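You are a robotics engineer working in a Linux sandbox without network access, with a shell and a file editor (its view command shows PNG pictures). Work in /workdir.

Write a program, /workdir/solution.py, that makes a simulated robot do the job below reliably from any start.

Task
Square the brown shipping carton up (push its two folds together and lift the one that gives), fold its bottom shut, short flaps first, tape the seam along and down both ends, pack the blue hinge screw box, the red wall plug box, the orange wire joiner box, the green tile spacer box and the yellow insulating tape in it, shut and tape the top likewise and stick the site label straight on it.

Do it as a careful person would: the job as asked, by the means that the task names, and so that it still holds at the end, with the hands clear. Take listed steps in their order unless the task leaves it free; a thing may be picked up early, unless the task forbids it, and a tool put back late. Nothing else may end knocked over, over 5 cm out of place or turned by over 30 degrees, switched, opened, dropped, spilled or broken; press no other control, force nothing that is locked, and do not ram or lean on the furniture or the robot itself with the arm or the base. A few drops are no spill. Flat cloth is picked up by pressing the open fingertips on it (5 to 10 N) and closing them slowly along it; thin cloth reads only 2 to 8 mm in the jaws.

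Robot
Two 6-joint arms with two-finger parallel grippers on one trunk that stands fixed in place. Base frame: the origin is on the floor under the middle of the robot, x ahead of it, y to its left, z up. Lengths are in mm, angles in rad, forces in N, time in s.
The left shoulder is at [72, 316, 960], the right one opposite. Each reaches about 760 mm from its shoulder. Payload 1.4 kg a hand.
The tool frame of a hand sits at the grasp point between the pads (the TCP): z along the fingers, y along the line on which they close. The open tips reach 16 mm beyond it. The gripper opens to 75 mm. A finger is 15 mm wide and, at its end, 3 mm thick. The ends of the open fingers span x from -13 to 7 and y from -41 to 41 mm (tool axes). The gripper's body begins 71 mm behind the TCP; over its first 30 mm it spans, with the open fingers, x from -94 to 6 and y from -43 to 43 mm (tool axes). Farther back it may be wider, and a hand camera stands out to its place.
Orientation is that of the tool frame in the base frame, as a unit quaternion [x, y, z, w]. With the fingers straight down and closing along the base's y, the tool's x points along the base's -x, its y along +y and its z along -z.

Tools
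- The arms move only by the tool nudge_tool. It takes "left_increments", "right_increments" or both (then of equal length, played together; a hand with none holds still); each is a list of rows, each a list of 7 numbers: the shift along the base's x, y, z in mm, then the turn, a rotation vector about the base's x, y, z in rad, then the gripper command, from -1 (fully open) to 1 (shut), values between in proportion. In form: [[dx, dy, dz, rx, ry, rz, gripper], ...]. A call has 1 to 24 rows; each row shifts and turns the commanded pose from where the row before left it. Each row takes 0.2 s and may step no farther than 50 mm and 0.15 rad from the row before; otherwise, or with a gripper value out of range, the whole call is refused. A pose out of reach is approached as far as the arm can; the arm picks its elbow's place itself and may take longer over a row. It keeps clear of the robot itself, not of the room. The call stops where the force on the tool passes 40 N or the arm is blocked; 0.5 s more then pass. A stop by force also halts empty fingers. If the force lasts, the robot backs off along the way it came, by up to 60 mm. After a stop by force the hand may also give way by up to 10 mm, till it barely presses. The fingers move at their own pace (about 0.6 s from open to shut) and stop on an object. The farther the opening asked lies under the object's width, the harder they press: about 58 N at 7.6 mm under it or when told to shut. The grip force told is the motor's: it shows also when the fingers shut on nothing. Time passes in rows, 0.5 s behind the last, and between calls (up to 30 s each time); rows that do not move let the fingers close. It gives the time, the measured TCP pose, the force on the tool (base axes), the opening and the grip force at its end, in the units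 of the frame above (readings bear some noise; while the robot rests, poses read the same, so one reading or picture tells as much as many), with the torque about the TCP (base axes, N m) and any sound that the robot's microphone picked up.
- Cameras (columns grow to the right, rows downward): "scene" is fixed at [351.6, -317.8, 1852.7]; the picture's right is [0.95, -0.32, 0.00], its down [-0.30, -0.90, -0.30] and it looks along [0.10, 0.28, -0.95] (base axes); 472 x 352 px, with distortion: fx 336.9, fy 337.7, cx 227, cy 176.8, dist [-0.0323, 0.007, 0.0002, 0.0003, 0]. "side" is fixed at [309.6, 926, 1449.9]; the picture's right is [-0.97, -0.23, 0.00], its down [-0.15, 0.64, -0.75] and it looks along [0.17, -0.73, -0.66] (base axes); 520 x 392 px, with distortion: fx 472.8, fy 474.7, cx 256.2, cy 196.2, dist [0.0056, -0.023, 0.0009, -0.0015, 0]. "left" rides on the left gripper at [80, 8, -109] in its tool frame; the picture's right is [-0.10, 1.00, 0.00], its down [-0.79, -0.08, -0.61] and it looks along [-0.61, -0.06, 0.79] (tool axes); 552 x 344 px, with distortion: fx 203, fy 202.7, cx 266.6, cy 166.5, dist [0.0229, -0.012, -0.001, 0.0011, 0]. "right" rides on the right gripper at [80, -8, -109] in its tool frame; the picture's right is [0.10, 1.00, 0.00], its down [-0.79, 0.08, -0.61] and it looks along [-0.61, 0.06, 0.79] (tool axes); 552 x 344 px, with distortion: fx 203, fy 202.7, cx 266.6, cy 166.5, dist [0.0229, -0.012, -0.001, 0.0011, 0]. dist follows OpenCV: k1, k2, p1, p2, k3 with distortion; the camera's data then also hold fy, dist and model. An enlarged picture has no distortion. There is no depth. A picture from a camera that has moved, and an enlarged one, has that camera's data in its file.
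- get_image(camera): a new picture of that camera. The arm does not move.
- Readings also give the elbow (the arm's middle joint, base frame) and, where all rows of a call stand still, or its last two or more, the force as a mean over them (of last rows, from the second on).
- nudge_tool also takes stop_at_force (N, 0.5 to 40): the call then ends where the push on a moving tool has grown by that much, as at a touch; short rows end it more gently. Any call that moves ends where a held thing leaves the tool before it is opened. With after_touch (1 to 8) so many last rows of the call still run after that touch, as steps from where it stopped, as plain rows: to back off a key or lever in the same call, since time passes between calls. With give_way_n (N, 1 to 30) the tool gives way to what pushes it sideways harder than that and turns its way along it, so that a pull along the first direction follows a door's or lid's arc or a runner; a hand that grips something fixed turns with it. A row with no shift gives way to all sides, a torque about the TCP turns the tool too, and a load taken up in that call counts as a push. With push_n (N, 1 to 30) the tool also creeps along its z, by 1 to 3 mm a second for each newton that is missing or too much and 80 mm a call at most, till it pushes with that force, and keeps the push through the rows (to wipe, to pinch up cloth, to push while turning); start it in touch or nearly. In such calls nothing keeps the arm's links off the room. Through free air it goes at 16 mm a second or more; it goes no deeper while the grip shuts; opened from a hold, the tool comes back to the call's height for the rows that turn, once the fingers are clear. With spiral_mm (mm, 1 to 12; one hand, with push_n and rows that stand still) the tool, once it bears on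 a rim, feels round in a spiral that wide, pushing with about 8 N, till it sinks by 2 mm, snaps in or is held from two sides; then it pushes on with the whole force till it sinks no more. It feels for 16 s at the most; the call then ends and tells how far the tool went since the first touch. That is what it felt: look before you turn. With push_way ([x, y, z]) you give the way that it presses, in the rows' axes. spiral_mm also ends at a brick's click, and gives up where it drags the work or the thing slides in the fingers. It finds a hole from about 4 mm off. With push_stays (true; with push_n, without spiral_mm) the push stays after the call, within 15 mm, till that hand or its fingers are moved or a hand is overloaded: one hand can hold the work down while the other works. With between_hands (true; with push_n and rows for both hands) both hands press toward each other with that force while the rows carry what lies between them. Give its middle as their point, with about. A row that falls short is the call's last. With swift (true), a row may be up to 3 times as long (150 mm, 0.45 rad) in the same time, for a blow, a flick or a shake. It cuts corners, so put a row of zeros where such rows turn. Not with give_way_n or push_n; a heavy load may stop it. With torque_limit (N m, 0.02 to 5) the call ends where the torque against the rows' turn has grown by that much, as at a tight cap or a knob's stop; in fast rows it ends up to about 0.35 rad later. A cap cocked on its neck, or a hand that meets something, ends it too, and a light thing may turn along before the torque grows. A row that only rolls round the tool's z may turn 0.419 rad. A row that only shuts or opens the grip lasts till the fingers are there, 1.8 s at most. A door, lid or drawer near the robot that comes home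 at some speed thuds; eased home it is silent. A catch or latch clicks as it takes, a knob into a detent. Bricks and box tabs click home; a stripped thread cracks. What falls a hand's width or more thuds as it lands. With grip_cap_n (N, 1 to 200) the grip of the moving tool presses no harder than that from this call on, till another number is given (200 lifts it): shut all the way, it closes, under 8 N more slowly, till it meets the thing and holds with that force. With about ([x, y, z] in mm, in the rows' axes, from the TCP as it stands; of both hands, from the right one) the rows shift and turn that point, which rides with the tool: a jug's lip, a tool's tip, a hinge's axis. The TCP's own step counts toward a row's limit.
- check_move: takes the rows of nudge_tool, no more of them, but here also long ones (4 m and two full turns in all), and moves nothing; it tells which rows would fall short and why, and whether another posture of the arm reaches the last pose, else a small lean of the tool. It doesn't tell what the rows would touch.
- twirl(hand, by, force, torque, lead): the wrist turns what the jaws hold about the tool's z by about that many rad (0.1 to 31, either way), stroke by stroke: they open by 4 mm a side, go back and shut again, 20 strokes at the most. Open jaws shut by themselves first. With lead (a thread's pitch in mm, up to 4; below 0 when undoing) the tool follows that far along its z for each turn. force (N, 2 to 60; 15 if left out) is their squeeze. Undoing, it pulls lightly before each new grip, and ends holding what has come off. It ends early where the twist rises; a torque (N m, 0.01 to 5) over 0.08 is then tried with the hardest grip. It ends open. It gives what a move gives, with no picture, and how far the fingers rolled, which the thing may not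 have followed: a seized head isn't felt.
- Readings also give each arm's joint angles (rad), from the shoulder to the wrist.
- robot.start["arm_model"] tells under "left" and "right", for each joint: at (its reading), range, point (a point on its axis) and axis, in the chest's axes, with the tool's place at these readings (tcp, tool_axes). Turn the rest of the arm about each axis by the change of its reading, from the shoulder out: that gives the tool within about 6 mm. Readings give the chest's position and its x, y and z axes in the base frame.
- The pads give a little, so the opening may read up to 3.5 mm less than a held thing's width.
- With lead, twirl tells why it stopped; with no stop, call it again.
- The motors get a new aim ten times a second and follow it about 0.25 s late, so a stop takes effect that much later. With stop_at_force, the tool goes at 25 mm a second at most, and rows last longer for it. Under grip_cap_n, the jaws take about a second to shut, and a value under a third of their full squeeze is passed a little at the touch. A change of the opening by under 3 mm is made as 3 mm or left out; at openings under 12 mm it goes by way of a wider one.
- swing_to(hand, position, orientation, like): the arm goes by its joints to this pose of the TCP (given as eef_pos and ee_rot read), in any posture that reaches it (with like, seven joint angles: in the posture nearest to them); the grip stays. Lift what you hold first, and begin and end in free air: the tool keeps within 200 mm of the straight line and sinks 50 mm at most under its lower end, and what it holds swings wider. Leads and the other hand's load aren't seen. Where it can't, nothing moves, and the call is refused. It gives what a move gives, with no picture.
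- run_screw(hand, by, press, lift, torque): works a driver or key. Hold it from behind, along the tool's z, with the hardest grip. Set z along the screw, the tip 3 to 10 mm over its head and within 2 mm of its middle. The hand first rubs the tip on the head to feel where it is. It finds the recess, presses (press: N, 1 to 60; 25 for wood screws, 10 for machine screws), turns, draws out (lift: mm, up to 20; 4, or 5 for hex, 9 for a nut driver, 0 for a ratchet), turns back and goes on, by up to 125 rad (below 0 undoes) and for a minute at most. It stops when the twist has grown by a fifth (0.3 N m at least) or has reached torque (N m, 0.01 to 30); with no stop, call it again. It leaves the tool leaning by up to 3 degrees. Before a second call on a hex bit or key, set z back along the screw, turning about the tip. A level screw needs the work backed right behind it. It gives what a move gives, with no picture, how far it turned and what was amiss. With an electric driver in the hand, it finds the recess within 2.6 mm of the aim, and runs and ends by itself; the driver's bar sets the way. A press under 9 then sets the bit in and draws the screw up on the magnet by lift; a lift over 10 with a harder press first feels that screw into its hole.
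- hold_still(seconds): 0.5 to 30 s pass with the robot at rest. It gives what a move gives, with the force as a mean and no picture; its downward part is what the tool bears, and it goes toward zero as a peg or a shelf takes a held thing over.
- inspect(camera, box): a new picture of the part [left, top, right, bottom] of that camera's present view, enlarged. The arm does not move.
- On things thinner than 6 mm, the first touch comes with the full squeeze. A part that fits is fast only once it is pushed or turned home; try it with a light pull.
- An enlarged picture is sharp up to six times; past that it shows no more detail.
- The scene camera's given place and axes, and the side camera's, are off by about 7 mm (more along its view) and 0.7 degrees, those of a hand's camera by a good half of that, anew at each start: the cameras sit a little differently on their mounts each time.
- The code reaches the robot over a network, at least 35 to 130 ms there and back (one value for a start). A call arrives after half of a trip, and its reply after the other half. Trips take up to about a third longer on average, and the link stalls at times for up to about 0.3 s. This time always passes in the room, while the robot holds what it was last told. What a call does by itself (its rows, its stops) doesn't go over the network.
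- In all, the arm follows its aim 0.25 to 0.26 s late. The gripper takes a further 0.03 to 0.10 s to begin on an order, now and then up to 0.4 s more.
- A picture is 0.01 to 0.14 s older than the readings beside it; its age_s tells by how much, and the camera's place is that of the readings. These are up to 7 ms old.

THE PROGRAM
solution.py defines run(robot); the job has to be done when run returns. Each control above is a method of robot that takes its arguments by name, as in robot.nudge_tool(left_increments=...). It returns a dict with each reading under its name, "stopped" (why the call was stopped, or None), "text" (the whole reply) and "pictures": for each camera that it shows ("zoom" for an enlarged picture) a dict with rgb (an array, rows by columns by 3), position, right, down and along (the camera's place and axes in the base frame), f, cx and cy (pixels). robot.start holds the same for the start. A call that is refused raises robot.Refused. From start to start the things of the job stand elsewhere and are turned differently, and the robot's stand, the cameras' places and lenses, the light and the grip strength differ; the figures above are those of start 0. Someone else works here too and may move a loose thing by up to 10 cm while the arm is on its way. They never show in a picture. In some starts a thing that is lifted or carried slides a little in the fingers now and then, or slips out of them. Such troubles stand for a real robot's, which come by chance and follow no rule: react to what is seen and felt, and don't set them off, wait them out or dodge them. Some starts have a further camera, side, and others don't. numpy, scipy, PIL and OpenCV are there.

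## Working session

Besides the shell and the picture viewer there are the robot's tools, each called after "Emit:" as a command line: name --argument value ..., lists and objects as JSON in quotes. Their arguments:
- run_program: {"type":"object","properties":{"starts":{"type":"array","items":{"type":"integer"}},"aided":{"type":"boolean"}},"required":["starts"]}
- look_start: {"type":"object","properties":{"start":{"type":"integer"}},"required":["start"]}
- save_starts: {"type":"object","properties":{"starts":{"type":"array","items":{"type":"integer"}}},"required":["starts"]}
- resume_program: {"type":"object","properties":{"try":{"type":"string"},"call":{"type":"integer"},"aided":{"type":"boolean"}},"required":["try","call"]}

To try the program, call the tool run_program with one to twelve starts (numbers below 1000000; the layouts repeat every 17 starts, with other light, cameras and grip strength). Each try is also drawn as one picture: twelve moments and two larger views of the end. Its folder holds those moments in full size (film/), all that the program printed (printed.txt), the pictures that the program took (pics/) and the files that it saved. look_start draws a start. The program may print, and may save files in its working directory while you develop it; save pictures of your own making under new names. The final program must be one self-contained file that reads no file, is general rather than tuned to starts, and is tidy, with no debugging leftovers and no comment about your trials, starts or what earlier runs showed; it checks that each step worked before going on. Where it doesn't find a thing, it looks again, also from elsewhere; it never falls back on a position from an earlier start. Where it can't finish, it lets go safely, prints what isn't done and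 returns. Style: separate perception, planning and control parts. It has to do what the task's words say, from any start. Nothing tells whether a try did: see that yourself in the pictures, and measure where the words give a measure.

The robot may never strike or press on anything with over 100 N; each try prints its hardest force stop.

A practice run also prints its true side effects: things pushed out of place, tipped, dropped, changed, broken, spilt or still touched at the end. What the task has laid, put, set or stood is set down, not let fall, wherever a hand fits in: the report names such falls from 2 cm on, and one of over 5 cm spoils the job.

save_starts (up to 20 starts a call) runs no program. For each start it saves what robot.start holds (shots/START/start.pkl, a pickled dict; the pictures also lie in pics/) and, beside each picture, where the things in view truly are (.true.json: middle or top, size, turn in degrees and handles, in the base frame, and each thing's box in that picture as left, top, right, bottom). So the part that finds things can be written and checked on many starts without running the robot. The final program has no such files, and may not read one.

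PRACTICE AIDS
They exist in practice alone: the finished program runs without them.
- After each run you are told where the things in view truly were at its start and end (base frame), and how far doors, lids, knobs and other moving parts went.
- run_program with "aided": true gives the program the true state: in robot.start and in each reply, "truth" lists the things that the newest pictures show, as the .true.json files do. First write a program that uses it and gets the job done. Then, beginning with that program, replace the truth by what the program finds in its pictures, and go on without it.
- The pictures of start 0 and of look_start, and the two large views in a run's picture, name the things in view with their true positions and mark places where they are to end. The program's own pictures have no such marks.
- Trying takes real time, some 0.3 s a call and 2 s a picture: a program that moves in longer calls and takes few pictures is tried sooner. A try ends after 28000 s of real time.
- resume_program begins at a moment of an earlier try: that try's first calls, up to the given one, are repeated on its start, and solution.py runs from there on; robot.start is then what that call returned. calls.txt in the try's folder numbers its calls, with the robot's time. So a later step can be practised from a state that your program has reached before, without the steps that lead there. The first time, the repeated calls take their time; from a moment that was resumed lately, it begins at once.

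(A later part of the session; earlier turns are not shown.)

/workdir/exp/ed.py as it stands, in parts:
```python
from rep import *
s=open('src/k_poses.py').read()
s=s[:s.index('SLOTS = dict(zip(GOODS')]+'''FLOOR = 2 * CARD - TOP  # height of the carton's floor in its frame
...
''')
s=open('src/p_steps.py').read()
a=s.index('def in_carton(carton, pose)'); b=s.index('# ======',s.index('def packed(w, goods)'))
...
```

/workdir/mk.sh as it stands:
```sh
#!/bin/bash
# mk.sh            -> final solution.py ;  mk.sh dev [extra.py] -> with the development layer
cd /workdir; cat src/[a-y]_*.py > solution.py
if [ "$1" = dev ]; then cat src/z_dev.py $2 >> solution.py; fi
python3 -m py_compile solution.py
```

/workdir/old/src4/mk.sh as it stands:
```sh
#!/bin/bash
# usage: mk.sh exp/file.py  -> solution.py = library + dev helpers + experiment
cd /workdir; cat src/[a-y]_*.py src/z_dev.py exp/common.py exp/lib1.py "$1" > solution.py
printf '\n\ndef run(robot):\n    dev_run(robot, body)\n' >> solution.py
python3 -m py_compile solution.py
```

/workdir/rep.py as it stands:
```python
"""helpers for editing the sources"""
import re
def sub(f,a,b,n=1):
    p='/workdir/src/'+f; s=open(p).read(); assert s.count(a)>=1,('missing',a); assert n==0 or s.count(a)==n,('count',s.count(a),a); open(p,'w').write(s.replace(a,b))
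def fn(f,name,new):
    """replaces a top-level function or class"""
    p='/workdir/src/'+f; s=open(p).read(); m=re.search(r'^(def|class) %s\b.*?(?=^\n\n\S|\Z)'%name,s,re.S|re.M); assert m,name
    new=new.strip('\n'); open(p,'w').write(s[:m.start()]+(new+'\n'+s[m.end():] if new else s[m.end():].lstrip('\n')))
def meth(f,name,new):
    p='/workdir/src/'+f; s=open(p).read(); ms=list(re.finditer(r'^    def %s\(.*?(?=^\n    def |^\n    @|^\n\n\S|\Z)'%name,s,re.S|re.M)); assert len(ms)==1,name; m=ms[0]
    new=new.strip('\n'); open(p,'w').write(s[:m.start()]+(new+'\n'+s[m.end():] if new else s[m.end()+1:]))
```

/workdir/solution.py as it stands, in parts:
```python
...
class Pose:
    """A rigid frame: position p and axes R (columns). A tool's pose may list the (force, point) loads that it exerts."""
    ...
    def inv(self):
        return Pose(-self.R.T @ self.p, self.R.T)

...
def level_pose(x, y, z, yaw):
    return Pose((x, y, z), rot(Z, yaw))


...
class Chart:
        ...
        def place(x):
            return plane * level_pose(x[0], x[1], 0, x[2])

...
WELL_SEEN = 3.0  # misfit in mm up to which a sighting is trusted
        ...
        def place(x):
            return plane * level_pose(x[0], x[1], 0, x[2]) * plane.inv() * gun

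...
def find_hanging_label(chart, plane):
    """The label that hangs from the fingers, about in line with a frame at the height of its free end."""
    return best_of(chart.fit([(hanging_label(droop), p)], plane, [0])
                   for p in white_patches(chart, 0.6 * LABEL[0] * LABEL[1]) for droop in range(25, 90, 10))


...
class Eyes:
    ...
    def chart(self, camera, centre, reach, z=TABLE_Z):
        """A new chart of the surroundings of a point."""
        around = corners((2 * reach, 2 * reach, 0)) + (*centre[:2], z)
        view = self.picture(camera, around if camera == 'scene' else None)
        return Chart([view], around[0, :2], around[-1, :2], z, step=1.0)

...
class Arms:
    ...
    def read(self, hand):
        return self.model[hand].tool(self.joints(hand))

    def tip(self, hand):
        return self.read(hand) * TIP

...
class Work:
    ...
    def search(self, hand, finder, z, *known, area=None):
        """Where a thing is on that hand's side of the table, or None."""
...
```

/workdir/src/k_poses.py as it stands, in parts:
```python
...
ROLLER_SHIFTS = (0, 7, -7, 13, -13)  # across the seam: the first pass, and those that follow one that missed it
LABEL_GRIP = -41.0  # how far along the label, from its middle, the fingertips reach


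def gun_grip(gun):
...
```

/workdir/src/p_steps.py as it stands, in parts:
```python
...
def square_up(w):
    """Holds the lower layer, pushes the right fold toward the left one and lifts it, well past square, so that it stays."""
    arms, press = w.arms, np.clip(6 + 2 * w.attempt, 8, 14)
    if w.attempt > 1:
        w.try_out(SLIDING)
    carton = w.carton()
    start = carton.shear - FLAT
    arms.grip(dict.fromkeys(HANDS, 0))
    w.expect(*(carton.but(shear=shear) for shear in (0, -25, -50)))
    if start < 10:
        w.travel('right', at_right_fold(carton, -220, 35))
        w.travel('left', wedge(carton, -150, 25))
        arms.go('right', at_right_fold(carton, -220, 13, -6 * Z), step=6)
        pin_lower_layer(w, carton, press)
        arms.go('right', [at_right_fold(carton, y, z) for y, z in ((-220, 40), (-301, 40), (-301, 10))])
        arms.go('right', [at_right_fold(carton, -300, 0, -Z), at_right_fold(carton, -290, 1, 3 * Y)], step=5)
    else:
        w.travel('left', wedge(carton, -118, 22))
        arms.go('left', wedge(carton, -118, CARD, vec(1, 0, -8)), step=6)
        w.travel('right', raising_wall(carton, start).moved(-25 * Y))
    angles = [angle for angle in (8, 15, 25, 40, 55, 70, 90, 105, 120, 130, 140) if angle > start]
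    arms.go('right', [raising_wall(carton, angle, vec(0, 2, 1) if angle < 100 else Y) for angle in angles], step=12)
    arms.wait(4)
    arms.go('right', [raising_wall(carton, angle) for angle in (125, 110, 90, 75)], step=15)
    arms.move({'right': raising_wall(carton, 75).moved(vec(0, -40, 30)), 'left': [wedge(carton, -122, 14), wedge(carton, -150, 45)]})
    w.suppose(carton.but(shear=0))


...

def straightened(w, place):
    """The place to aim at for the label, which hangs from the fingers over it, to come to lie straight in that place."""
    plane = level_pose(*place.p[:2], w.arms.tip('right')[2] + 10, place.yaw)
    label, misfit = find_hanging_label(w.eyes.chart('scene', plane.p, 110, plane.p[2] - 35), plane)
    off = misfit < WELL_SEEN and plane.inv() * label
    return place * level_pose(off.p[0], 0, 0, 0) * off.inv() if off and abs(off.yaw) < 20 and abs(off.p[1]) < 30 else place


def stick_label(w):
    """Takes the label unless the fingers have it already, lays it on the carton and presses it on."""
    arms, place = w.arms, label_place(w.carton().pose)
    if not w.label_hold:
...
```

```bash
cd /workdir && python3 - <<'E'
from rep import *
fn('p_steps.py','straightened','''
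def straightened(w, place):
    """The place to aim at for the label, which hangs from the fingers over it, to come to lie straight in that place."""
    plane = level_pose(*place.p[:2], w.arms.tip('right')[2] + 10, place.yaw)
    label, misfit = find_hanging_label(w.eyes.chart('scene', plane.p, 110, plane.p[2] - 35), plane)
    off = plane.inv() * label if misfit < WELL_SEEN else Pose()
    if abs(off.yaw) > 20 or abs(off.p[1]) > 30:
        off = Pose()
    turn = off.yaw ** 3 / (off.yaw ** 2 + 9)  # a turn of a degree or two is mostly the picture's noise
    return place * level_pose(off.p[0], 0, 0, 0) * level_pose(*off.p[:2], 0, turn + LABEL_VEER).inv()
''')
sub('k_poses.py','''LABEL_GRIP = -41.0  # how far along the label, from its middle, the fingertips reach
''','''LABEL_GRIP = -41.0  # how far along the label, from its middle, the fingertips reach
LABEL_VEER = 1.3    # by how many degrees the label turns as it is laid down
''')
sub('p_steps.py','np.clip(6 + 2 * w.attempt, 8, 14)','min(10 + w.attempt, 14)')
E
./mk.sh; cat > lint.py <<'E'
import ast,re,collections,builtins
src=open('/workdir/solution.py').read(); t=ast.parse(src)
names=collections.Counter(); 
for n in ast.walk(t):
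    if isinstance(n,ast.Name) and isinstance(n.ctx,ast.Load): names[n.id]+=1
    if isinstance(n,ast.Attribute) and isinstance(n.ctx,ast.Load): names['.'+n.attr]+=1
top=[]
for n in t.body:
    if isinstance(n,(ast.FunctionDef,ast.ClassDef)): top.append(n.name)
    elif isinstance(n,ast.Assign): top+=[x.id for tg in n.targets for x in ast.walk(tg) if isinstance(x,ast.Name)]
    elif isinstance(n,(ast.Import,ast.ImportFrom)): top+=[(a.asname or a.name).split('.')[0] for a in n.names]
print('unused top:',[x for x in top if not names[x]]); print('dups',[k for k,c in collections.Counter(top).items() if c>1])
for c in [n for n in t.body if isinstance(n,ast.ClassDef)]:
    print(*['unused method %s.%s'%(c.name,m.name) for m in c.body if isinstance(m,ast.FunctionDef) and not m.name.startswith('__') and not names['.'+m.name]],end='')
st={n.attr for n in ast.walk(t) if isinstance(n,ast.Attribute) and isinstance(n.ctx,ast.Store)}
print('unused attrs',[a for a in st if not names['.'+a]])
for f in ast.walk(t):
    if isinstance(f,ast.FunctionDef):
        loads={n.id for n in ast.walk(f) if isinstance(n,ast.Name) and isinstance(n.ctx,ast.Load)}
        stores={n.id for n in ast.walk(f) if isinstance(n,ast.Name) and isinstance(n.ctx,ast.Store)}|{a.arg for a in f.args.args}
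        u=[x for x in stores-loads if x not in('_','self')]
        if u: print('unused local',f.name,u)
        allst=stores|{a.arg for n in ast.walk(f) if isinstance(n,ast.arguments) for a in n.args+n.kwonlyargs+[x for x in (n.vararg,n.kwarg) if x]}|{n.name for n in ast.walk(f) if isinstance(n,(ast.FunctionDef,ast.ExceptHandler))}
        if f in t.body:
            und=[x for x in loads-allst-set(top) if not hasattr(builtins,x)]
            if und: print('UNDEFINED',f.name,und)
L=src.split('\n'); print('lines',len(L),'longest',max(map(len,L)),'over 140:',sum(len(l)>140 for l in L),'over 130:',sum(len(l)>130 for l in L))
print([ (i+1,l.strip()[:80]) for i,l in enumerate(L) if re.search(r'print\(|TODO|debug|earlier|\bruns?\b|layout|truth|open\(',l)])
E
python3 lint.py; sed -n 1,30p solution.py; sed -n 28,60p src/q_run.py
```

```text
unused top: ['run']
dups []
unused attrs []
lines 2715 longest 144 over 140: 10 over 130: 67
[(504, '"""Pictures taken from one place, laid flat on a level: columns run along x and '), (1508, '"""The frame in which to tape a half of the seam that the gun has run over so ma'), (1521, '"""The skew that leaves the right arm the most reach and room, also by the robot'), (2358, '"""The left hand presses the flaps shut while the gun runs along the seam to the'), (2377, '"""The left hand anchors the carton, a full one more lightly, while the gun runs'), (2413, '"""Takes the gun, runs it over each half of the seam that lacks tape, and puts i'), (2702, "print('While letting go: %s.' % trouble)"), (2705, 'def run(robot):'), (2711, "print('Gave up at %s: %s.' % (step.name, trouble))"), (2712, "print('Not done: %s.' % '; '.join(dict.fromkeys(step.name for step in STEPS[inde")]
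"""Makes up a shipping carton, packs it, tapes it shut and labels it, with two arms.

The file has four parts: models (geometry, robot, things), perception, planning and control.
Lengths are in mm and forces in N. Joint angles are in rad, all other angles in degrees.
"""
import collections
import contextlib
import copy
import functools
import itertools
import math
import re

import cv2
import numpy as np
from scipy.optimize import least_squares, minimize
from scipy.spatial.distance import cdist
from scipy.spatial.transform import Rotation


class Trouble(Exception):
    """Something did not go as planned."""


class GivenUp(Trouble):
    """A step has used up its tries."""


def require(condition, complaint):
    if not condition:
         Step('sticking the label on', stick_label, labelled),
         TIDYING_GUN]


def let_go(w):
    """Sets down what the hands still hold and takes them out of the work."""
    def set_goods_down():
        if w.arms.load['left']:
            set_down(w, w.arms.load['left'].goods, clearing(w.room, w.arms.load['left'].goods))

    def set_gun_down():
        if w.arms.load['right']:
            put_gun_back(w)

    for act in (w.recover, set_goods_down, set_gun_down, w.stand_back):
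        try:
            act()
        except Exception as trouble:
            print('While letting go: %s.' % trouble)


def run(robot):
    w = Work(robot)
    for index, step in enumerate(STEPS):
        try:
            w.carry_out(step)
        except Exception as trouble:
            print('Gave up at %s: %s.' % (step.name, trouble))
            print('Not done: %s.' % '; '.join(dict.fromkeys(step.name for step in STEPS[index:])))
            break
    let_go(w)
```

```bash
cd /workdir && export OMP_NUM_THREADS=1 && ./mk.sh && ./dry.py 1 7 -m 0 | tail -2 && cp -r src bak/src_099 && cp solution.py bak/solution_099.py && grep -c "SPY\|truth" solution.py
```

```text
27 carry_gun:15 rt L1:-4 L7:-4
calls/robot s/cpu 1:316/778/38 7:321/792/37
0
```

Emit:
run_program --starts '[90,91,92,93,94,95,96,97,98,99,100,101]' --aided false

```text
start 90: the program ran to its end; ended at 1460 s after 1131 calls; force stops 0; side effects: orange wire joiner box was let fall 2 cm into its place; picture: runs/099_start90/film.png
truly, at the start (base frame, mm): brown shipping carton middle [370.0, 0.0, 742.0], turned -90.0 degrees; blue hinge screw box middle [293.0, 357.0, 759.0], turned 36.0 degrees; brown shipping carton inside top [325.0, 0.0, 828.0], turned -90.0 degrees; red wall plug box middle [255.0, 186.0, 760.0], turned 117.0 degrees; orange wire joiner box middle [459.0, 380.0, 758.0], turned -22.0 degrees; green tile spacer box middle [366.0, 179.0, 757.0], turned -135.0 degrees; yellow insulating tape middle [540.0, 229.0, 749.0], turned -3.0 degrees; site label middle [290.0, -515.0, 815.0], turned -90.0 degrees; label feeder middle [316.0, -515.0, 777.0], turned -90.0 degrees; red tape gun middle [394.0, -391.0, 769.0], turned 2.0 degrees; brown shipping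 carton left wall middle [370.0, 35.0, 749.0], turned to 2.0 degrees (shut 90.0, open 0.0); brown shipping carton left bottom flap middle [280.0, 35.0, 749.0], turned to 0.0 degrees (shut 90.0, open 0.0); brown shipping carton left top flap middle [460.0, 35.0, 749.0], turned to 0.0 degrees (shut 90.0, open 0.0); brown shipping carton front bottom flap middle [276.0, 0.0, 742.0], turned to 0.0 degrees (shut 90.0, open 0.0); brown shipping carton front top flap middle [464.0, 0.0, 742.0], turned to 0.0 degrees (shut 90.0, open 0.0); brown shipping carton right bottom flap middle [280.0, -205.0, 745.0], turned to -0.0 degrees (shut 90.0, open 0.0)
truly, at the end (base frame, mm): brown shipping carton middle [520.0, -19.0, 792.0], turned -92.0 degrees; blue hinge screw box middle [488.0, -57.0, 766.0], turned -89.0 degrees; brown shipping carton inside top [433.0, -16.0, 748.0], turned -92.0 degrees; red wall plug box middle [403.0, -82.0, 767.0], turned 88.0 degrees; orange wire joiner box middle [485.0, 25.0, 782.0], turned -89.0 degrees; green tile spacer box middle [403.0, 15.0, 764.0], turned 88.0 degrees; yellow insulating tape middle [442.0, -76.0, 796.0], turned -12.0 degrees; site label middle [388.0, -15.0, 845.0], turned 0.0 degrees; label feeder middle [316.0, -515.0, 777.0], turned -90.0 degrees; red tape gun middle [397.0, -384.0, 769.0], turned 2.0 degrees
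truly, parts that move: brown shipping carton left wall turns from 90 (shut) to 0 (open) degrees: 2 at the start, 2 to 89.3 on the way, 88.7 at the end; brown shipping carton left bottom flap turns from 90 (shut) to 0 (open) degrees: 0 at the start, -0.5 to 120.3 on the way, 89.7 at the end; brown shipping carton left top flap turns from 90 (shut) to 0 (open) degrees: 0 at the start, -1.3 to 113.7 on the way, 89.8 at the end; brown shipping carton front bottom flap turns from 90 (shut) to 0 (open) degrees: 0 at the start, -1.1 to 90.3 on the way, 90 at the end; brown shipping carton front top flap turns from 90 (shut) to 0 (open) degrees: 0 at the start, -9.4 to 90.3 on the way, 90 at the end; brown shipping carton right bottom flap turns from 90 (shut) to 0 (open) degrees: -0 at the start, -0 to 121.1 on the way, 89.7 at the end; brown shipping carton right wall turns from 90 (shut) to 0 (open) degrees: 2 at the start, 2 to 135 on the way, 88.7 at the end; brown shipping carton back bottom flap turns from 90 (shut) to 0 (open) degrees: 0 at the start, -12.9 to 90.3 on the way, 90 at the end

start 91: the program ran to its end; ended at 1177 s after 886 calls; force stops 0; side effects: none; picture: runs/099_start91/film.png
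truly, at the start (base frame, mm): brown shipping carton middle [381.0, 43.0, 742.0], turned -83.0 degrees; blue hinge screw box middle [375.0, 400.0, 759.0], turned -103.0 degrees; brown shipping carton inside top [337.0, 38.0, 828.0], turned -83.0 degrees; red wall plug box middle [339.0, 281.0, 760.0], turned -111.0 degrees; orange wire joiner box middle [573.0, 176.0, 758.0], turned 96.0 degrees; green tile spacer box middle [454.0, 231.0, 757.0], turned 12.0 degrees; yellow insulating tape middle [524.0, 382.0, 749.0], turned 116.0 degrees; site label middle [334.0, -505.0, 815.0], turned -113.0 degrees; brown shipping carton front bottom flap middle [288.0, 32.0, 742.0], turned to 0.0 degrees (shut 90.0, open 0.0); brown shipping carton back bottom flap middle [308.0, -137.0, 752.0], turned to 0.0 degrees (shut 90.0, open 0.0); brown shipping carton left bottom flap middle [288.0, 67.0, 749.0], turned to 0.0 degrees (shut 90.0, open 0.0); brown shipping carton back wall middle [401.0, -126.0, 752.0], turned to 178.0 degrees (shut 90.0, open 0.0); brown shipping carton left wall middle [377.0, 78.0, 749.0], turned to 2.0 degrees (shut 90.0, open 0.0); brown shipping carton front top flap middle [474.0, 54.0, 742.0], turned to 0.0 degrees (shut 90.0, open 0.0); brown shipping carton back top flap middle [495.0, -114.0, 752.0], turned to 0.0 degrees (shut 90.0, open 0.0); brown shipping carton left top flap middle [466.0, 89.0, 749.0], turned to 0.0 degrees (shut 90.0, open 0.0)
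truly, at the end (base frame, mm): brown shipping carton middle [525.0, -14.0, 792.0], turned -88.0 degrees; blue hinge screw box middle [487.0, -84.0, 766.0], turned 88.0 degrees; brown shipping carton inside top [439.0, -17.0, 748.0], turned -88.0 degrees; red wall plug box middle [413.0, -85.0, 767.0], turned 90.0 degrees; orange wire joiner box middle [487.0, 6.0, 764.0], turned -89.0 degrees; green tile spacer box middle [403.0, 14.0, 764.0], turned -89.0 degrees; yellow insulating tape middle [454.0, -76.0, 796.0], turned 100.0 degrees; site label middle [396.0, -17.0, 846.0], turned 7.0 degrees; label feeder middle [358.0, -515.0, 777.0], turned -113.0 degrees; red tape gun middle [454.0, -348.0, 769.0], turned 0.0 degrees
truly, parts that move: brown shipping carton front bottom flap turns from 90 (shut) to 0 (open) degrees: 0 at the start, -2.1 to 90.3 on the way, 90 at the end; brown shipping carton back bottom flap turns from 90 (shut) to 0 (open) degrees: 0 at the start, -13.2 to 90.3 on the way, 90 at the end; brown shipping carton left bottom flap turns from 90 (shut) to 0 (open) degrees: 0 at the start, 0 to 121.6 on the way, 89.7 at the end; brown shipping carton back wall turns from 90 (shut) to 0 (open) degrees: 178 at the start, 45 to 178 on the way, 89.5 at the end; brown shipping carton left wall turns from 90 (shut) to 0 (open) degrees: 2 at the start, 2 to 90.5 on the way, 90.5 at the end; brown shipping carton front top flap turns from 90 (shut) to 0 (open) degrees: 0 at the start, -9 to 90.3 on the way, 90.2 at the end; brown shipping carton back top flap turns from 90 (shut) to 0 (open) degrees: 0 at the start, -3.9 to 90.3 on the way, 90.2 at the end; brown shipping carton left top flap turns from 90 (shut) to 0 (open) degrees: 0 at the start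, 0 to 121 on the way, 89.9 at the end

start 92: the program ran to its end; ended at 1087 s after 776 calls; force stops 3, the hardest at 52 N; side effects: none; picture: runs/099_start92/film.png
truly, at the start (base frame, mm): brown shipping carton middle [463.0, 18.0, 742.0], turned -107.0 degrees; blue hinge screw box middle [353.0, 404.0, 759.0], turned 166.0 degrees; brown shipping carton inside top [421.0, 31.0, 828.0], turned -107.0 degrees; red wall plug box middle [424.0, 232.0, 760.0], turned -176.0 degrees; orange wire joiner box middle [457.0, 330.0, 758.0], turned 107.0 degrees; green tile spacer box middle [617.0, 207.0, 757.0], turned -137.0 degrees; yellow insulating tape middle [557.0, 375.0, 749.0], turned -154.0 degrees; site label middle [349.0, -523.0, 815.0], turned -104.0 degrees; brown shipping carton back bottom flap middle [324.0, -117.0, 752.0], turned to 0.0 degrees (shut 90.0, open 0.0); brown shipping carton back wall middle [413.0, -144.0, 752.0], turned to 178.0 degrees (shut 90.0, open 0.0); brown shipping carton front bottom flap middle [373.0, 46.0, 742.0], turned to 0.0 degrees (shut 90.0, open 0.0); brown shipping carton left bottom flap middle [387.0, 78.0, 749.0], turned to 0.0 degrees (shut 90.0, open 0.0); brown shipping carton back top flap middle [503.0, -172.0, 752.0], turned to 0.0 degrees (shut 90.0, open 0.0); brown shipping carton left wall middle [473.0, 52.0, 749.0], turned to 2.0 degrees (shut 90.0, open 0.0); brown shipping carton front top flap middle [553.0, -9.0, 742.0], turned to 0.0 degrees (shut 90.0, open 0.0); brown shipping carton left top flap middle [559.0, 25.0, 749.0], turned to 0.0 degrees (shut 90.0, open 0.0)
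truly, at the end (base frame, mm): brown shipping carton middle [466.0, 39.0, 792.0], turned -61.0 degrees; blue hinge screw box middle [466.0, -41.0, 766.0], turned 115.0 degrees; brown shipping carton inside top [390.0, -3.0, 748.0], turned -61.0 degrees; red wall plug box middle [398.0, -76.0, 767.0], turned 115.0 degrees; orange wire joiner box middle [415.0, 46.0, 765.0], turned 111.0 degrees; green tile spacer box middle [342.0, 10.0, 764.0], turned 116.0 degrees; yellow insulating tape middle [432.0, -51.0, 796.0], turned -158.0 degrees; site label middle [349.0, -523.0, 815.0], turned -104.0 degrees; label feeder middle [374.0, -529.0, 777.0], turned -104.0 degrees; red tape gun middle [496.0, -363.0, 769.0], turned -5.0 degrees
truly, parts that move: brown shipping carton back bottom flap turns from 90 (shut) to 0 (open) degrees: 0 at the start, -12.6 to 90.3 on the way, 90 at the end; brown shipping carton back wall turns from 90 (shut) to 0 (open) degrees: 178 at the start, 45 to 178 on the way, 89.3 at the end; brown shipping carton front bottom flap turns from 90 (shut) to 0 (open) degrees: 0 at the start, -2.3 to 90.3 on the way, 90 at the end; brown shipping carton left bottom flap turns from 90 (shut) to 0 (open) degrees: 0 at the start, -0.1 to 122.4 on the way, 89.7 at the end; brown shipping carton back top flap turns from 90 (shut) to 0 (open) degrees: 0 at the start, -8.7 to 1 on the way, -1.4 at the end; brown shipping carton left wall turns from 90 (shut) to 0 (open) degrees: 2 at the start, 2 to 90.7 on the way, 90.7 at the end; brown shipping carton front top flap turns from 90 (shut) to 0 (open) degrees: 0 at the start, -8.8 to 68.4 on the way, 44.3 at the end; brown shipping carton left top flap turns from 90 (shut) to 0 (open) degrees: 0 at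 the start, 0 to 120.6 on the way, 86 at the end
Gave up at folding the top's long flaps: the move was stopped: stopped in row 8 (left hand): the force on the tool passed its limit at 40 N (the readings are from after the stop); the commanded pose is now the measured one.
Not done: folding the top's long flaps; taping the top; sticking the label on; laying the tape gun in its place.

start 93: the program ran to its end; ended at 1176 s after 900 calls; force stops 0; side effects: none; picture: runs/099_start93/film.png
truly, at the start (base frame, mm): brown shipping carton middle [470.0, 0.0, 742.0], turned -90.0 degrees; blue hinge screw box middle [334.0, 324.0, 759.0], turned 128.0 degrees; brown shipping carton inside top [425.0, 0.0, 828.0], turned -90.0 degrees; red wall plug box middle [338.0, 191.0, 760.0], turned 36.0 degrees; orange wire joiner box middle [647.0, 234.0, 758.0], turned 154.0 degrees; green tile spacer box middle [455.0, 246.0, 757.0], turned -9.0 degrees; yellow insulating tape middle [480.0, 332.0, 749.0], turned 23.0 degrees; site label middle [390.0, -515.0, 815.0], turned -90.0 degrees; brown shipping carton front bottom flap middle [376.0, 0.0, 742.0], turned to 0.0 degrees (shut 90.0, open 0.0); brown shipping carton left bottom flap middle [380.0, 35.0, 749.0], turned to 0.0 degrees (shut 90.0, open 0.0); brown shipping carton back bottom flap middle [376.0, -170.0, 752.0], turned to 0.0 degrees (shut 90.0, open 0.0); brown shipping carton right bottom flap middle [380.0, -205.0, 745.0], turned to -0.0 degrees (shut 90.0, open 0.0); brown shipping carton left wall middle [470.0, 35.0, 749.0], turned to 2.0 degrees (shut 90.0, open 0.0); brown shipping carton back wall middle [470.0, -170.0, 752.0], turned to 178.0 degrees (shut 90.0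, open 0.0); brown shipping carton right wall middle [470.0, -205.0, 745.0], turned to 2.0 degrees (shut 90.0, open 0.0); brown shipping carton left top flap middle [560.0, 35.0, 749.0], turned to 0.0 degrees (shut 90.0, open 0.0)
truly, at the end (base frame, mm): brown shipping carton middle [519.0, -10.0, 792.0], turned -88.0 degrees; blue hinge screw box middle [484.0, -76.0, 766.0], turned 91.0 degrees; brown shipping carton inside top [432.0, -12.0, 748.0], turned -88.0 degrees; red wall plug box middle [404.0, -81.0, 767.0], turned -84.0 degrees; orange wire joiner box middle [478.0, 19.0, 765.0], turned 83.0 degrees; green tile spacer box middle [400.0, 15.0, 764.0], turned -89.0 degrees; yellow insulating tape middle [444.0, -71.0, 796.0], turned 20.0 degrees; site label middle [390.0, -13.0, 845.0], turned -1.0 degrees; label feeder middle [416.0, -515.0, 777.0], turned -90.0 degrees; red tape gun middle [494.0, -378.0, 769.0], turned 3.0 degrees
truly, parts that move: brown shipping carton front bottom flap turns from 90 (shut) to 0 (open) degrees: 0 at the start, -2.4 to 90.3 on the way, 90 at the end; brown shipping carton left bottom flap turns from 90 (shut) to 0 (open) degrees: 0 at the start, -0.3 to 122.3 on the way, 89.7 at the end; brown shipping carton back bottom flap turns from 90 (shut) to 0 (open) degrees: 0 at the start, -13.8 to 90.3 on the way, 90 at the end; brown shipping carton right bottom flap turns from 90 (shut) to 0 (open) degrees: -0 at the start, -0 to 120.3 on the way, 89.7 at the end; brown shipping carton left wall turns from 90 (shut) to 0 (open) degrees: 2 at the start, 2 to 89 on the way, 88.4 at the end; brown shipping carton back wall turns from 90 (shut) to 0 (open) degrees: 178 at the start, 45 to 178 on the way, 91.6 at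 the end; brown shipping carton right wall turns from 90 (shut) to 0 (open) degrees: 2 at the start, 2 to 135 on the way, 88.4 at the end; brown shipping carton left top flap turns from 90 (shut) to 0 (open) degrees: 0 at the start, 0 to 120.7 on the way, 89.9 at the end

start 94: the program ran to its end; ended at 1141 s after 822 calls; force stops 0; side effects: none; picture: runs/099_start94/film.png
truly, at the start (base frame, mm): brown shipping carton middle [437.0, 26.0, 742.0], turned -83.0 degrees; blue hinge screw box middle [430.0, 354.0, 759.0], turned 91.0 degrees; brown shipping carton inside top [393.0, 20.0, 828.0], turned -83.0 degrees; red wall plug box middle [337.0, 291.0, 760.0], turned -116.0 degrees; orange wire joiner box middle [633.0, 298.0, 758.0], turned 80.0 degrees; green tile spacer box middle [538.0, 265.0, 757.0], turned 119.0 degrees; yellow insulating tape middle [641.0, 444.0, 749.0], turned 59.0 degrees; site label middle [450.0, -507.0, 815.0], turned -78.0 degrees; label feeder middle [475.0, -502.0, 777.0], turned -78.0 degrees; brown shipping carton right bottom flap middle [374.0, -189.0, 745.0], turned to -0.0 degrees (shut 90.0, open 0.0); red tape gun middle [534.0, -323.0, 769.0], turned -9.0 degrees; brown shipping carton back bottom flap middle [366.0, -155.0, 752.0], turned to 0.0 degrees (shut 90.0, open 0.0); brown shipping carton back wall middle [459.0, -143.0, 752.0], turned to 178.0 degrees (shut 90.0, open 0.0)
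truly, at the end (base frame, mm): brown shipping carton middle [517.0, -13.0, 792.0], turned -89.0 degrees; blue hinge screw box middle [479.0, -81.0, 766.0], turned 90.0 degrees; brown shipping carton inside top [431.0, -15.0, 748.0], turned -89.0 degrees; red wall plug box middle [403.0, -84.0, 767.0], turned 92.0 degrees; orange wire joiner box middle [479.0, 11.0, 764.0], turned 91.0 degrees; green tile spacer box middle [399.0, 12.0, 764.0], turned 92.0 degrees; yellow insulating tape middle [440.0, -82.0, 796.0], turned -44.0 degrees; site label middle [389.0, -16.0, 845.0], turned 2.0 degrees; label feeder middle [475.0, -502.0, 777.0], turned -78.0 degrees; red tape gun middle [536.0, -330.0, 769.0], turned -8.0 degrees
truly, parts that move: brown shipping carton right bottom flap turns from 90 (shut) to 0 (open) degrees: -0 at the start, -0 to 120.7 on the way, 89.7 at the end; brown shipping carton back bottom flap turns from 90 (shut) to 0 (open) degrees: 0 at the start, -12.2 to 90.3 on the way, 90 at the end; brown shipping carton back wall turns from 90 (shut) to 0 (open) degrees: 178 at the start, 45 to 178 on the way, 91.7 at the end; brown shipping carton left wall turns from 90 (shut) to 0 (open) degrees: 2 at the start, 2 to 90 on the way, 88.3 at the end; brown shipping carton left top flap turns from 90 (shut) to 0 (open) degrees: 0 at the start, 0 to 112.3 on the way, 89.9 at the end; brown shipping carton left bottom flap turns from 90 (shut) to 0 (open) degrees: 0 at the start, -0.6 to 118.8 on the way, 89.7 at the end; brown shipping carton front top flap turns from 90 (shut) to 0 (open) degrees: 0 at the start, -7.9 to 90.3 on the way, 90.1 at the end; brown shipping carton front bottom flap turns from 90 (shut) to 0 (open) degrees: 0 at the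 start, -1.7 to 90.3 on the way, 90 at the end

start 95: the program ran to its end; ended at 1144 s after 885 calls; force stops 0; side effects: none; picture: runs/099_start95/film.png
truly, at the start (base frame, mm): brown shipping carton middle [435.0, -19.0, 742.0], turned -99.0 degrees; blue hinge screw box middle [531.0, 406.0, 759.0], turned 177.0 degrees; brown shipping carton inside top [391.0, -12.0, 828.0], turned -99.0 degrees; red wall plug box middle [316.0, 202.0, 760.0], turned -4.0 degrees; orange wire joiner box middle [426.0, 370.0, 758.0], turned 85.0 degrees; green tile spacer box middle [559.0, 227.0, 757.0], turned 108.0 degrees; yellow insulating tape middle [271.0, 311.0, 749.0], turned -108.0 degrees; site label middle [373.0, -534.0, 815.0], turned -115.0 degrees; brown shipping carton back bottom flap middle [316.0, -172.0, 752.0], turned to 0.0 degrees (shut 90.0, open 0.0); brown shipping carton right bottom flap middle [314.0, -207.0, 745.0], turned to -0.0 degrees (shut 90.0, open 0.0); brown shipping carton back wall middle [409.0, -186.0, 752.0], turned to 178.0 degrees (shut 90.0, open 0.0); brown shipping carton front bottom flap middle [343.0, -4.0, 742.0], turned to 0.0 degrees (shut 90.0, open 0.0); brown shipping carton left bottom flap middle [352.0, 30.0, 749.0], turned to 0.0 degrees (shut 90.0, open 0.0); brown shipping carton right wall middle [403.0, -221.0, 745.0], turned to 2.0 degrees (shut 90.0, open 0.0); brown shipping carton left wall middle [441.0, 16.0, 749.0], turned to 2.0 degrees (shut 90.0, open 0.0); brown shipping carton back top flap middle [501.0, -201.0, 752.0], turned to 0.0 degrees (shut 90.0, open 0.0)
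truly, at the end (base frame, mm): brown shipping carton middle [522.0, -12.0, 792.0], turned -91.0 degrees; blue hinge screw box middle [482.0, -80.0, 766.0], turned 90.0 degrees; brown shipping carton inside top [435.0, -11.0, 748.0], turned -91.0 degrees; red wall plug box middle [403.0, -80.0, 767.0], turned -91.0 degrees; green tile spacer box middle [403.0, 19.0, 764.0], turned -91.0 degrees; yellow insulating tape middle [443.0, -72.0, 796.0], turned -131.0 degrees; site label middle [394.0, -15.0, 845.0], turned 0.0 degrees; label feeder middle [397.0, -545.0, 777.0], turned -115.0 degrees; red tape gun middle [401.0, -403.0, 769.0], turned 1.0 degrees
truly, parts that move: brown shipping carton back bottom flap turns from 90 (shut) to 0 (open) degrees: 0 at the start, -14.2 to 90.3 on the way, 90 at the end; brown shipping carton right bottom flap turns from 90 (shut) to 0 (open) degrees: -0 at the start, -0 to 118.8 on the way, 89.7 at the end; brown shipping carton back wall turns from 90 (shut) to 0 (open) degrees: 178 at the start, 45 to 178 on the way, 92.1 at the end; brown shipping carton front bottom flap turns from 90 (shut) to 0 (open) degrees: 0 at the start, -1.8 to 90.3 on the way, 90 at the end; brown shipping carton left bottom flap turns from 90 (shut) to 0 (open) degrees: 0 at the start, -0.4 to 121.2 on the way, 89.7 at the end; brown shipping carton right wall turns from 90 (shut) to 0 (open) degrees: 2 at the start, 2 to 135 on the way, 87.9 at the end; brown shipping carton left wall turns from 90 (shut) to 0 (open) degrees: 2 at the start, 2 to 90.2 on the way, 87.9 at the end; brown shipping carton back top flap turns from 90 (shut) to 0 (open) degrees: 0 at the start, -2.1 to 90.3 on the way, 90.1 at the end

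start 96: the program ran to its end; ended at 1113 s after 845 calls; force stops 0; side effects: none; picture: runs/099_start96/film.png
truly, at the start (base frame, mm): brown shipping carton middle [420.0, 0.0, 742.0], turned -90.0 degrees; blue hinge screw box middle [291.0, 390.0, 759.0], turned -43.0 degrees; brown shipping carton inside top [375.0, 0.0, 828.0], turned -90.0 degrees; red wall plug box middle [340.0, 195.0, 760.0], turned -2.0 degrees; orange wire joiner box middle [301.0, 267.0, 758.0], turned -178.0 degrees; green tile spacer box middle [478.0, 179.0, 757.0], turned -174.0 degrees; yellow insulating tape middle [590.0, 227.0, 749.0], turned 121.0 degrees; site label middle [340.0, -515.0, 815.0], turned -90.0 degrees; brown shipping carton back bottom flap middle [326.0, -170.0, 752.0], turned to 0.0 degrees (shut 90.0, open 0.0); brown shipping carton front bottom flap middle [326.0, 0.0, 742.0], turned to 0.0 degrees (shut 90.0, open 0.0); brown shipping carton left bottom flap middle [330.0, 35.0, 749.0], turned to 0.0 degrees (shut 90.0, open 0.0); brown shipping carton right bottom flap middle [330.0, -205.0, 745.0], turned to -0.0 degrees (shut 90.0, open 0.0); brown shipping carton left wall middle [420.0, 35.0, 749.0], turned to 2.0 degrees (shut 90.0, open 0.0); brown shipping carton back wall middle [420.0, -170.0, 752.0], turned to 178.0 degrees (shut 90.0, open 0.0); brown shipping carton right wall middle [420.0, -205.0, 745.0], turned to 2.0 degrees (shut 90.0, open 0.0); brown shipping carton left top flap middle [510.0, 35.0, 749.0], turned to 0.0 degrees (shut 90.0, open 0.0)
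truly, at the end (base frame, mm): brown shipping carton middle [525.0, -6.0, 792.0], turned -90.0 degrees; blue hinge screw box middle [482.0, -76.0, 766.0], turned -90.0 degrees; brown shipping carton inside top [438.0, -6.0, 748.0], turned -90.0 degrees; red wall plug box middle [408.0, -79.0, 767.0], turned -90.0 degrees; orange wire joiner box middle [488.0, 17.0, 764.0], turned 83.0 degrees; green tile spacer box middle [407.0, 24.0, 764.0], turned 89.0 degrees; yellow insulating tape middle [448.0, -67.0, 796.0], turned 31.0 degrees; site label middle [392.0, -9.0, 845.0], turned 2.0 degrees; label feeder middle [366.0, -515.0, 777.0], turned -90.0 degrees; red tape gun middle [446.0, -378.0, 769.0], turned 3.0 degrees
truly, parts that move: brown shipping carton back bottom flap turns from 90 (shut) to 0 (open) degrees: 0 at the start, -12.9 to 90.3 on the way, 90 at the end; brown shipping carton front bottom flap turns from 90 (shut) to 0 (open) degrees: 0 at the start, -1.7 to 90.3 on the way, 90 at the end; brown shipping carton left bottom flap turns from 90 (shut) to 0 (open) degrees: 0 at the start, 0 to 121 on the way, 89.7 at the end; brown shipping carton right bottom flap turns from 90 (shut) to 0 (open) degrees: -0 at the start, -0 to 120 on the way, 89.7 at the end; brown shipping carton left wall turns from 90 (shut) to 0 (open) degrees: 2 at the start, 2 to 89.2 on the way, 88.4 at the end; brown shipping carton back wall turns from 90 (shut) to 0 (open) degrees: 178 at the start, 45 to 178 on the way, 91.6 at the end; brown shipping carton right wall turns from 90 (shut) to 0 (open) degrees: 2 at the start, 2 to 135 on the way, 88.4 at the end; brown shipping carton left top flap turns from 90 (shut) to 0 (open) degrees: 0 at the start, 0 to 119.5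 on the way, 89.8 at the end

start 97: the program ran to its end; ended at 1620 s after 1335 calls; force stops 0; side effects: none; picture: runs/099_start97/film.png
truly, at the start (base frame, mm): brown shipping carton middle [377.0, 121.0, 742.0], turned -75.0 degrees; blue hinge screw box middle [359.0, 471.0, 759.0], turned 131.0 degrees; brown shipping carton inside top [334.0, 110.0, 828.0], turned -75.0 degrees; red wall plug box middle [513.0, 355.0, 760.0], turned -79.0 degrees; orange wire joiner box middle [508.0, 530.0, 758.0], turned 128.0 degrees; green tile spacer box middle [638.0, 459.0, 757.0], turned -112.0 degrees; yellow insulating tape middle [354.0, 373.0, 749.0], turned 176.0 degrees; site label middle [490.0, -396.0, 815.0], turned -81.0 degrees; label feeder middle [515.0, -392.0, 777.0], turned -81.0 degrees; brown shipping carton right bottom flap middle [342.0, -100.0, 745.0], turned to -0.0 degrees (shut 90.0, open 0.0); brown shipping carton back bottom flap middle [329.0, -67.0, 752.0], turned to 0.0 degrees (shut 90.0, open 0.0); brown shipping carton right wall middle [429.0, -78.0, 745.0], turned to 2.0 degrees (shut 90.0, open 0.0); red tape gun middle [582.0, -208.0, 769.0], turned -5.0 degrees; brown shipping carton back wall middle [420.0, -44.0, 752.0], turned to 178.0 degrees (shut 90.0, open 0.0); brown shipping carton back top flap middle [511.0, -20.0, 752.0], turned to 0.0 degrees (shut 90.0, open 0.0)
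truly, at the end (base frame, mm): brown shipping carton middle [524.0, -10.0, 792.0], turned -90.0 degrees; blue hinge screw box middle [484.0, -78.0, 766.0], turned 89.0 degrees; brown shipping carton inside top [437.0, -9.0, 748.0], turned -90.0 degrees; red wall plug box middle [407.0, -76.0, 767.0], turned -92.0 degrees; orange wire joiner box middle [486.0, 15.0, 764.0], turned -91.0 degrees; green tile spacer box middle [407.0, 25.0, 764.0], turned 91.0 degrees; yellow insulating tape middle [449.0, -73.0, 796.0], turned 156.0 degrees; site label middle [397.0, -14.0, 845.0], turned 2.0 degrees; label feeder middle [515.0, -392.0, 777.0], turned -81.0 degrees
truly, parts that move: brown shipping carton right bottom flap turns from 90 (shut) to 0 (open) degrees: -0 at the start, -0 to 121.6 on the way, 89.7 at the end; brown shipping carton back bottom flap turns from 90 (shut) to 0 (open) degrees: 0 at the start, -12.8 to 90.3 on the way, 90 at the end; brown shipping carton right wall turns from 90 (shut) to 0 (open) degrees: 2 at the start, 2 to 135 on the way, 88.2 at the end; brown shipping carton back wall turns from 90 (shut) to 0 (open) degrees: 178 at the start, 45 to 178 on the way, 91.8 at the end; brown shipping carton back top flap turns from 90 (shut) to 0 (open) degrees: 0 at the start, -1.4 to 90.3 on the way, 90.1 at the end; brown shipping carton left top flap turns from 90 (shut) to 0 (open) degrees: 0 at the start, 0 to 118.4 on the way, 89.9 at the end; brown shipping carton left wall turns from 90 (shut) to 0 (open) degrees: 2 at the start, 2 to 90.4 on the way, 88.2 at the end; brown shipping carton front top flap turns from 90 (shut) to 0 (open) degrees: 0 at the start, -8.7 to 90.3 on the way, 90.2 at the end

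start 98: the program ran to its end; ended at 1214 s after 887 calls; force stops 1, the hardest at 40 N; side effects: none; picture: runs/099_start98/film.png
truly, at the start (base frame, mm): brown shipping carton middle [370.0, 0.0, 742.0], turned -90.0 degrees; blue hinge screw box middle [246.0, 322.0, 759.0], turned -175.0 degrees; brown shipping carton inside top [325.0, 0.0, 828.0], turned -90.0 degrees; red wall plug box middle [274.0, 216.0, 760.0], turned -159.0 degrees; orange wire joiner box middle [346.0, 375.0, 758.0], turned 93.0 degrees; green tile spacer box middle [393.0, 260.0, 757.0], turned -102.0 degrees; yellow insulating tape middle [517.0, 308.0, 749.0], turned -164.0 degrees; site label middle [290.0, -515.0, 815.0], turned -90.0 degrees; label feeder middle [316.0, -515.0, 777.0], turned -90.0 degrees; red tape gun middle [394.0, -391.0, 769.0], turned 2.0 degrees; brown shipping carton right bottom flap middle [280.0, -205.0, 745.0], turned to -0.0 degrees (shut 90.0, open 0.0); brown shipping carton left wall middle [370.0, 35.0, 749.0], turned to 2.0 degrees (shut 90.0, open 0.0); brown shipping carton right wall middle [370.0, -205.0, 745.0], turned to 2.0 degrees (shut 90.0, open 0.0); brown shipping carton left bottom flap middle [280.0, 35.0, 749.0], turned to 0.0 degrees (shut 90.0, open 0.0); brown shipping carton back bottom flap middle [276.0, -170.0, 752.0], turned to 0.0 degrees (shut 90.0, open 0.0); brown shipping carton left top flap middle [460.0, 35.0, 749.0], turned to 0.0 degrees (shut 90.0, open 0.0)
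truly, at the end (base frame, mm): brown shipping carton middle [528.0, -9.0, 792.0], turned -91.0 degrees; blue hinge screw box middle [487.0, -76.0, 766.0], turned 88.0 degrees; brown shipping carton inside top [441.0, -8.0, 748.0], turned -91.0 degrees; red wall plug box middle [414.0, -75.0, 767.0], turned 88.0 degrees; orange wire joiner box middle [489.0, 17.0, 764.0], turned 91.0 degrees; green tile spacer box middle [412.0, 23.0, 764.0], turned -91.0 degrees; yellow insulating tape middle [452.0, -67.0, 796.0], turned -164.0 degrees; site label middle [399.0, -14.0, 845.0], turned 1.0 degrees; label feeder middle [316.0, -515.0, 777.0], turned -90.0 degrees; red tape gun middle [397.0, -380.0, 769.0], turned 2.0 degrees
truly, parts that move: brown shipping carton right bottom flap turns from 90 (shut) to 0 (open) degrees: -0 at the start, -0 to 118.8 on the way, 89.7 at the end; brown shipping carton left wall turns from 90 (shut) to 0 (open) degrees: 2 at the start, 2 to 89.5 on the way, 88.1 at the end; brown shipping carton right wall turns from 90 (shut) to 0 (open) degrees: 2 at the start, 2 to 135 on the way, 88.1 at the end; brown shipping carton left bottom flap turns from 90 (shut) to 0 (open) degrees: 0 at the start, -0.1 to 105 on the way, 89.7 at the end; brown shipping carton back bottom flap turns from 90 (shut) to 0 (open) degrees: 0 at the start, -13.5 to 90.3 on the way, 90 at the end; brown shipping carton left top flap turns from 90 (shut) to 0 (open) degrees: 0 at the start, 0 to 123.2 on the way, 89.8 at the end; brown shipping carton back wall turns from 90 (shut) to 0 (open) degrees: 178 at the start, 45 to 178 on the way, 91.9 at the end; brown shipping carton right top flap turns from 90 (shut) to 0 (open) degrees: -0 at the start, -0.4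 to 111.6 on the way, 89.8 at the end

start 99: the program ran to its end; ended at 636 s after 501 calls; force stops 0; side effects: px screws on the floor; px plugs on the floor; px spacers on the floor; picture: runs/099_start99/film.png
truly, at the start (base frame, mm): brown shipping carton middle [393.0, -15.0, 742.0], turned -82.0 degrees; blue hinge screw box middle [431.0, 293.0, 759.0], turned 123.0 degrees; brown shipping carton inside top [349.0, -21.0, 828.0], turned -82.0 degrees; red wall plug box middle [434.0, 170.0, 760.0], turned -9.0 degrees; orange wire joiner box middle [330.0, 293.0, 758.0], turned 76.0 degrees; green tile spacer box middle [567.0, 261.0, 757.0], turned -98.0 degrees; yellow insulating tape middle [699.0, 267.0, 749.0], turned 84.0 degrees; site label middle [354.0, -528.0, 815.0], turned -120.0 degrees; label feeder middle [376.0, -541.0, 777.0], turned -120.0 degrees; red tape gun middle [450.0, -359.0, 769.0], turned -2.0 degrees; brown shipping carton right bottom flap middle [332.0, -230.0, 745.0], turned to -0.0 degrees (shut 90.0, open 0.0); brown shipping carton back bottom flap middle [324.0, -196.0, 752.0], turned to 0.0 degrees (shut 90.0, open 0.0); brown shipping carton back wall middle [417.0, -183.0, 752.0], turned to 178.0 degrees (shut 90.0, open 0.0); brown shipping carton back top flap middle [509.0, -170.0, 752.0], turned to 0.0 degrees (shut 90.0, open 0.0)
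truly, at the end (base frame, mm): brown shipping carton middle [538.0, 335.0, 742.0], turned -100.0 degrees; blue hinge screw box middle [357.0, 725.0, 19.0], turned -44.0 degrees; brown shipping carton inside top [495.0, 343.0, 829.0], turned -100.0 degrees; red wall plug box middle [413.0, 752.0, 51.0], turned 58.0 degrees; orange wire joiner box middle [330.0, 293.0, 758.0], turned 76.0 degrees; green tile spacer box middle [443.0, 872.0, 42.0], turned -117.0 degrees; yellow insulating tape middle [708.0, 276.0, 749.0], turned 74.0 degrees; site label middle [354.0, -528.0, 815.0], turned -120.0 degrees; label feeder middle [376.0, -541.0, 777.0], turned -120.0 degrees; brown shipping carton left bottom flap middle [456.0, 385.0, 748.0], turned to 0.4 degrees (shut 90.0, open 0.0); red tape gun middle [450.0, -359.0, 769.0], turned -2.0 degrees; brown shipping carton front bottom flap middle [446.0, 352.0, 742.0], turned to -0.0 degrees (shut 90.0, open 0.0); brown shipping carton left wall middle [545.0, 369.0, 749.0], turned to 2.0 degrees (shut 90.0, open 0.0)
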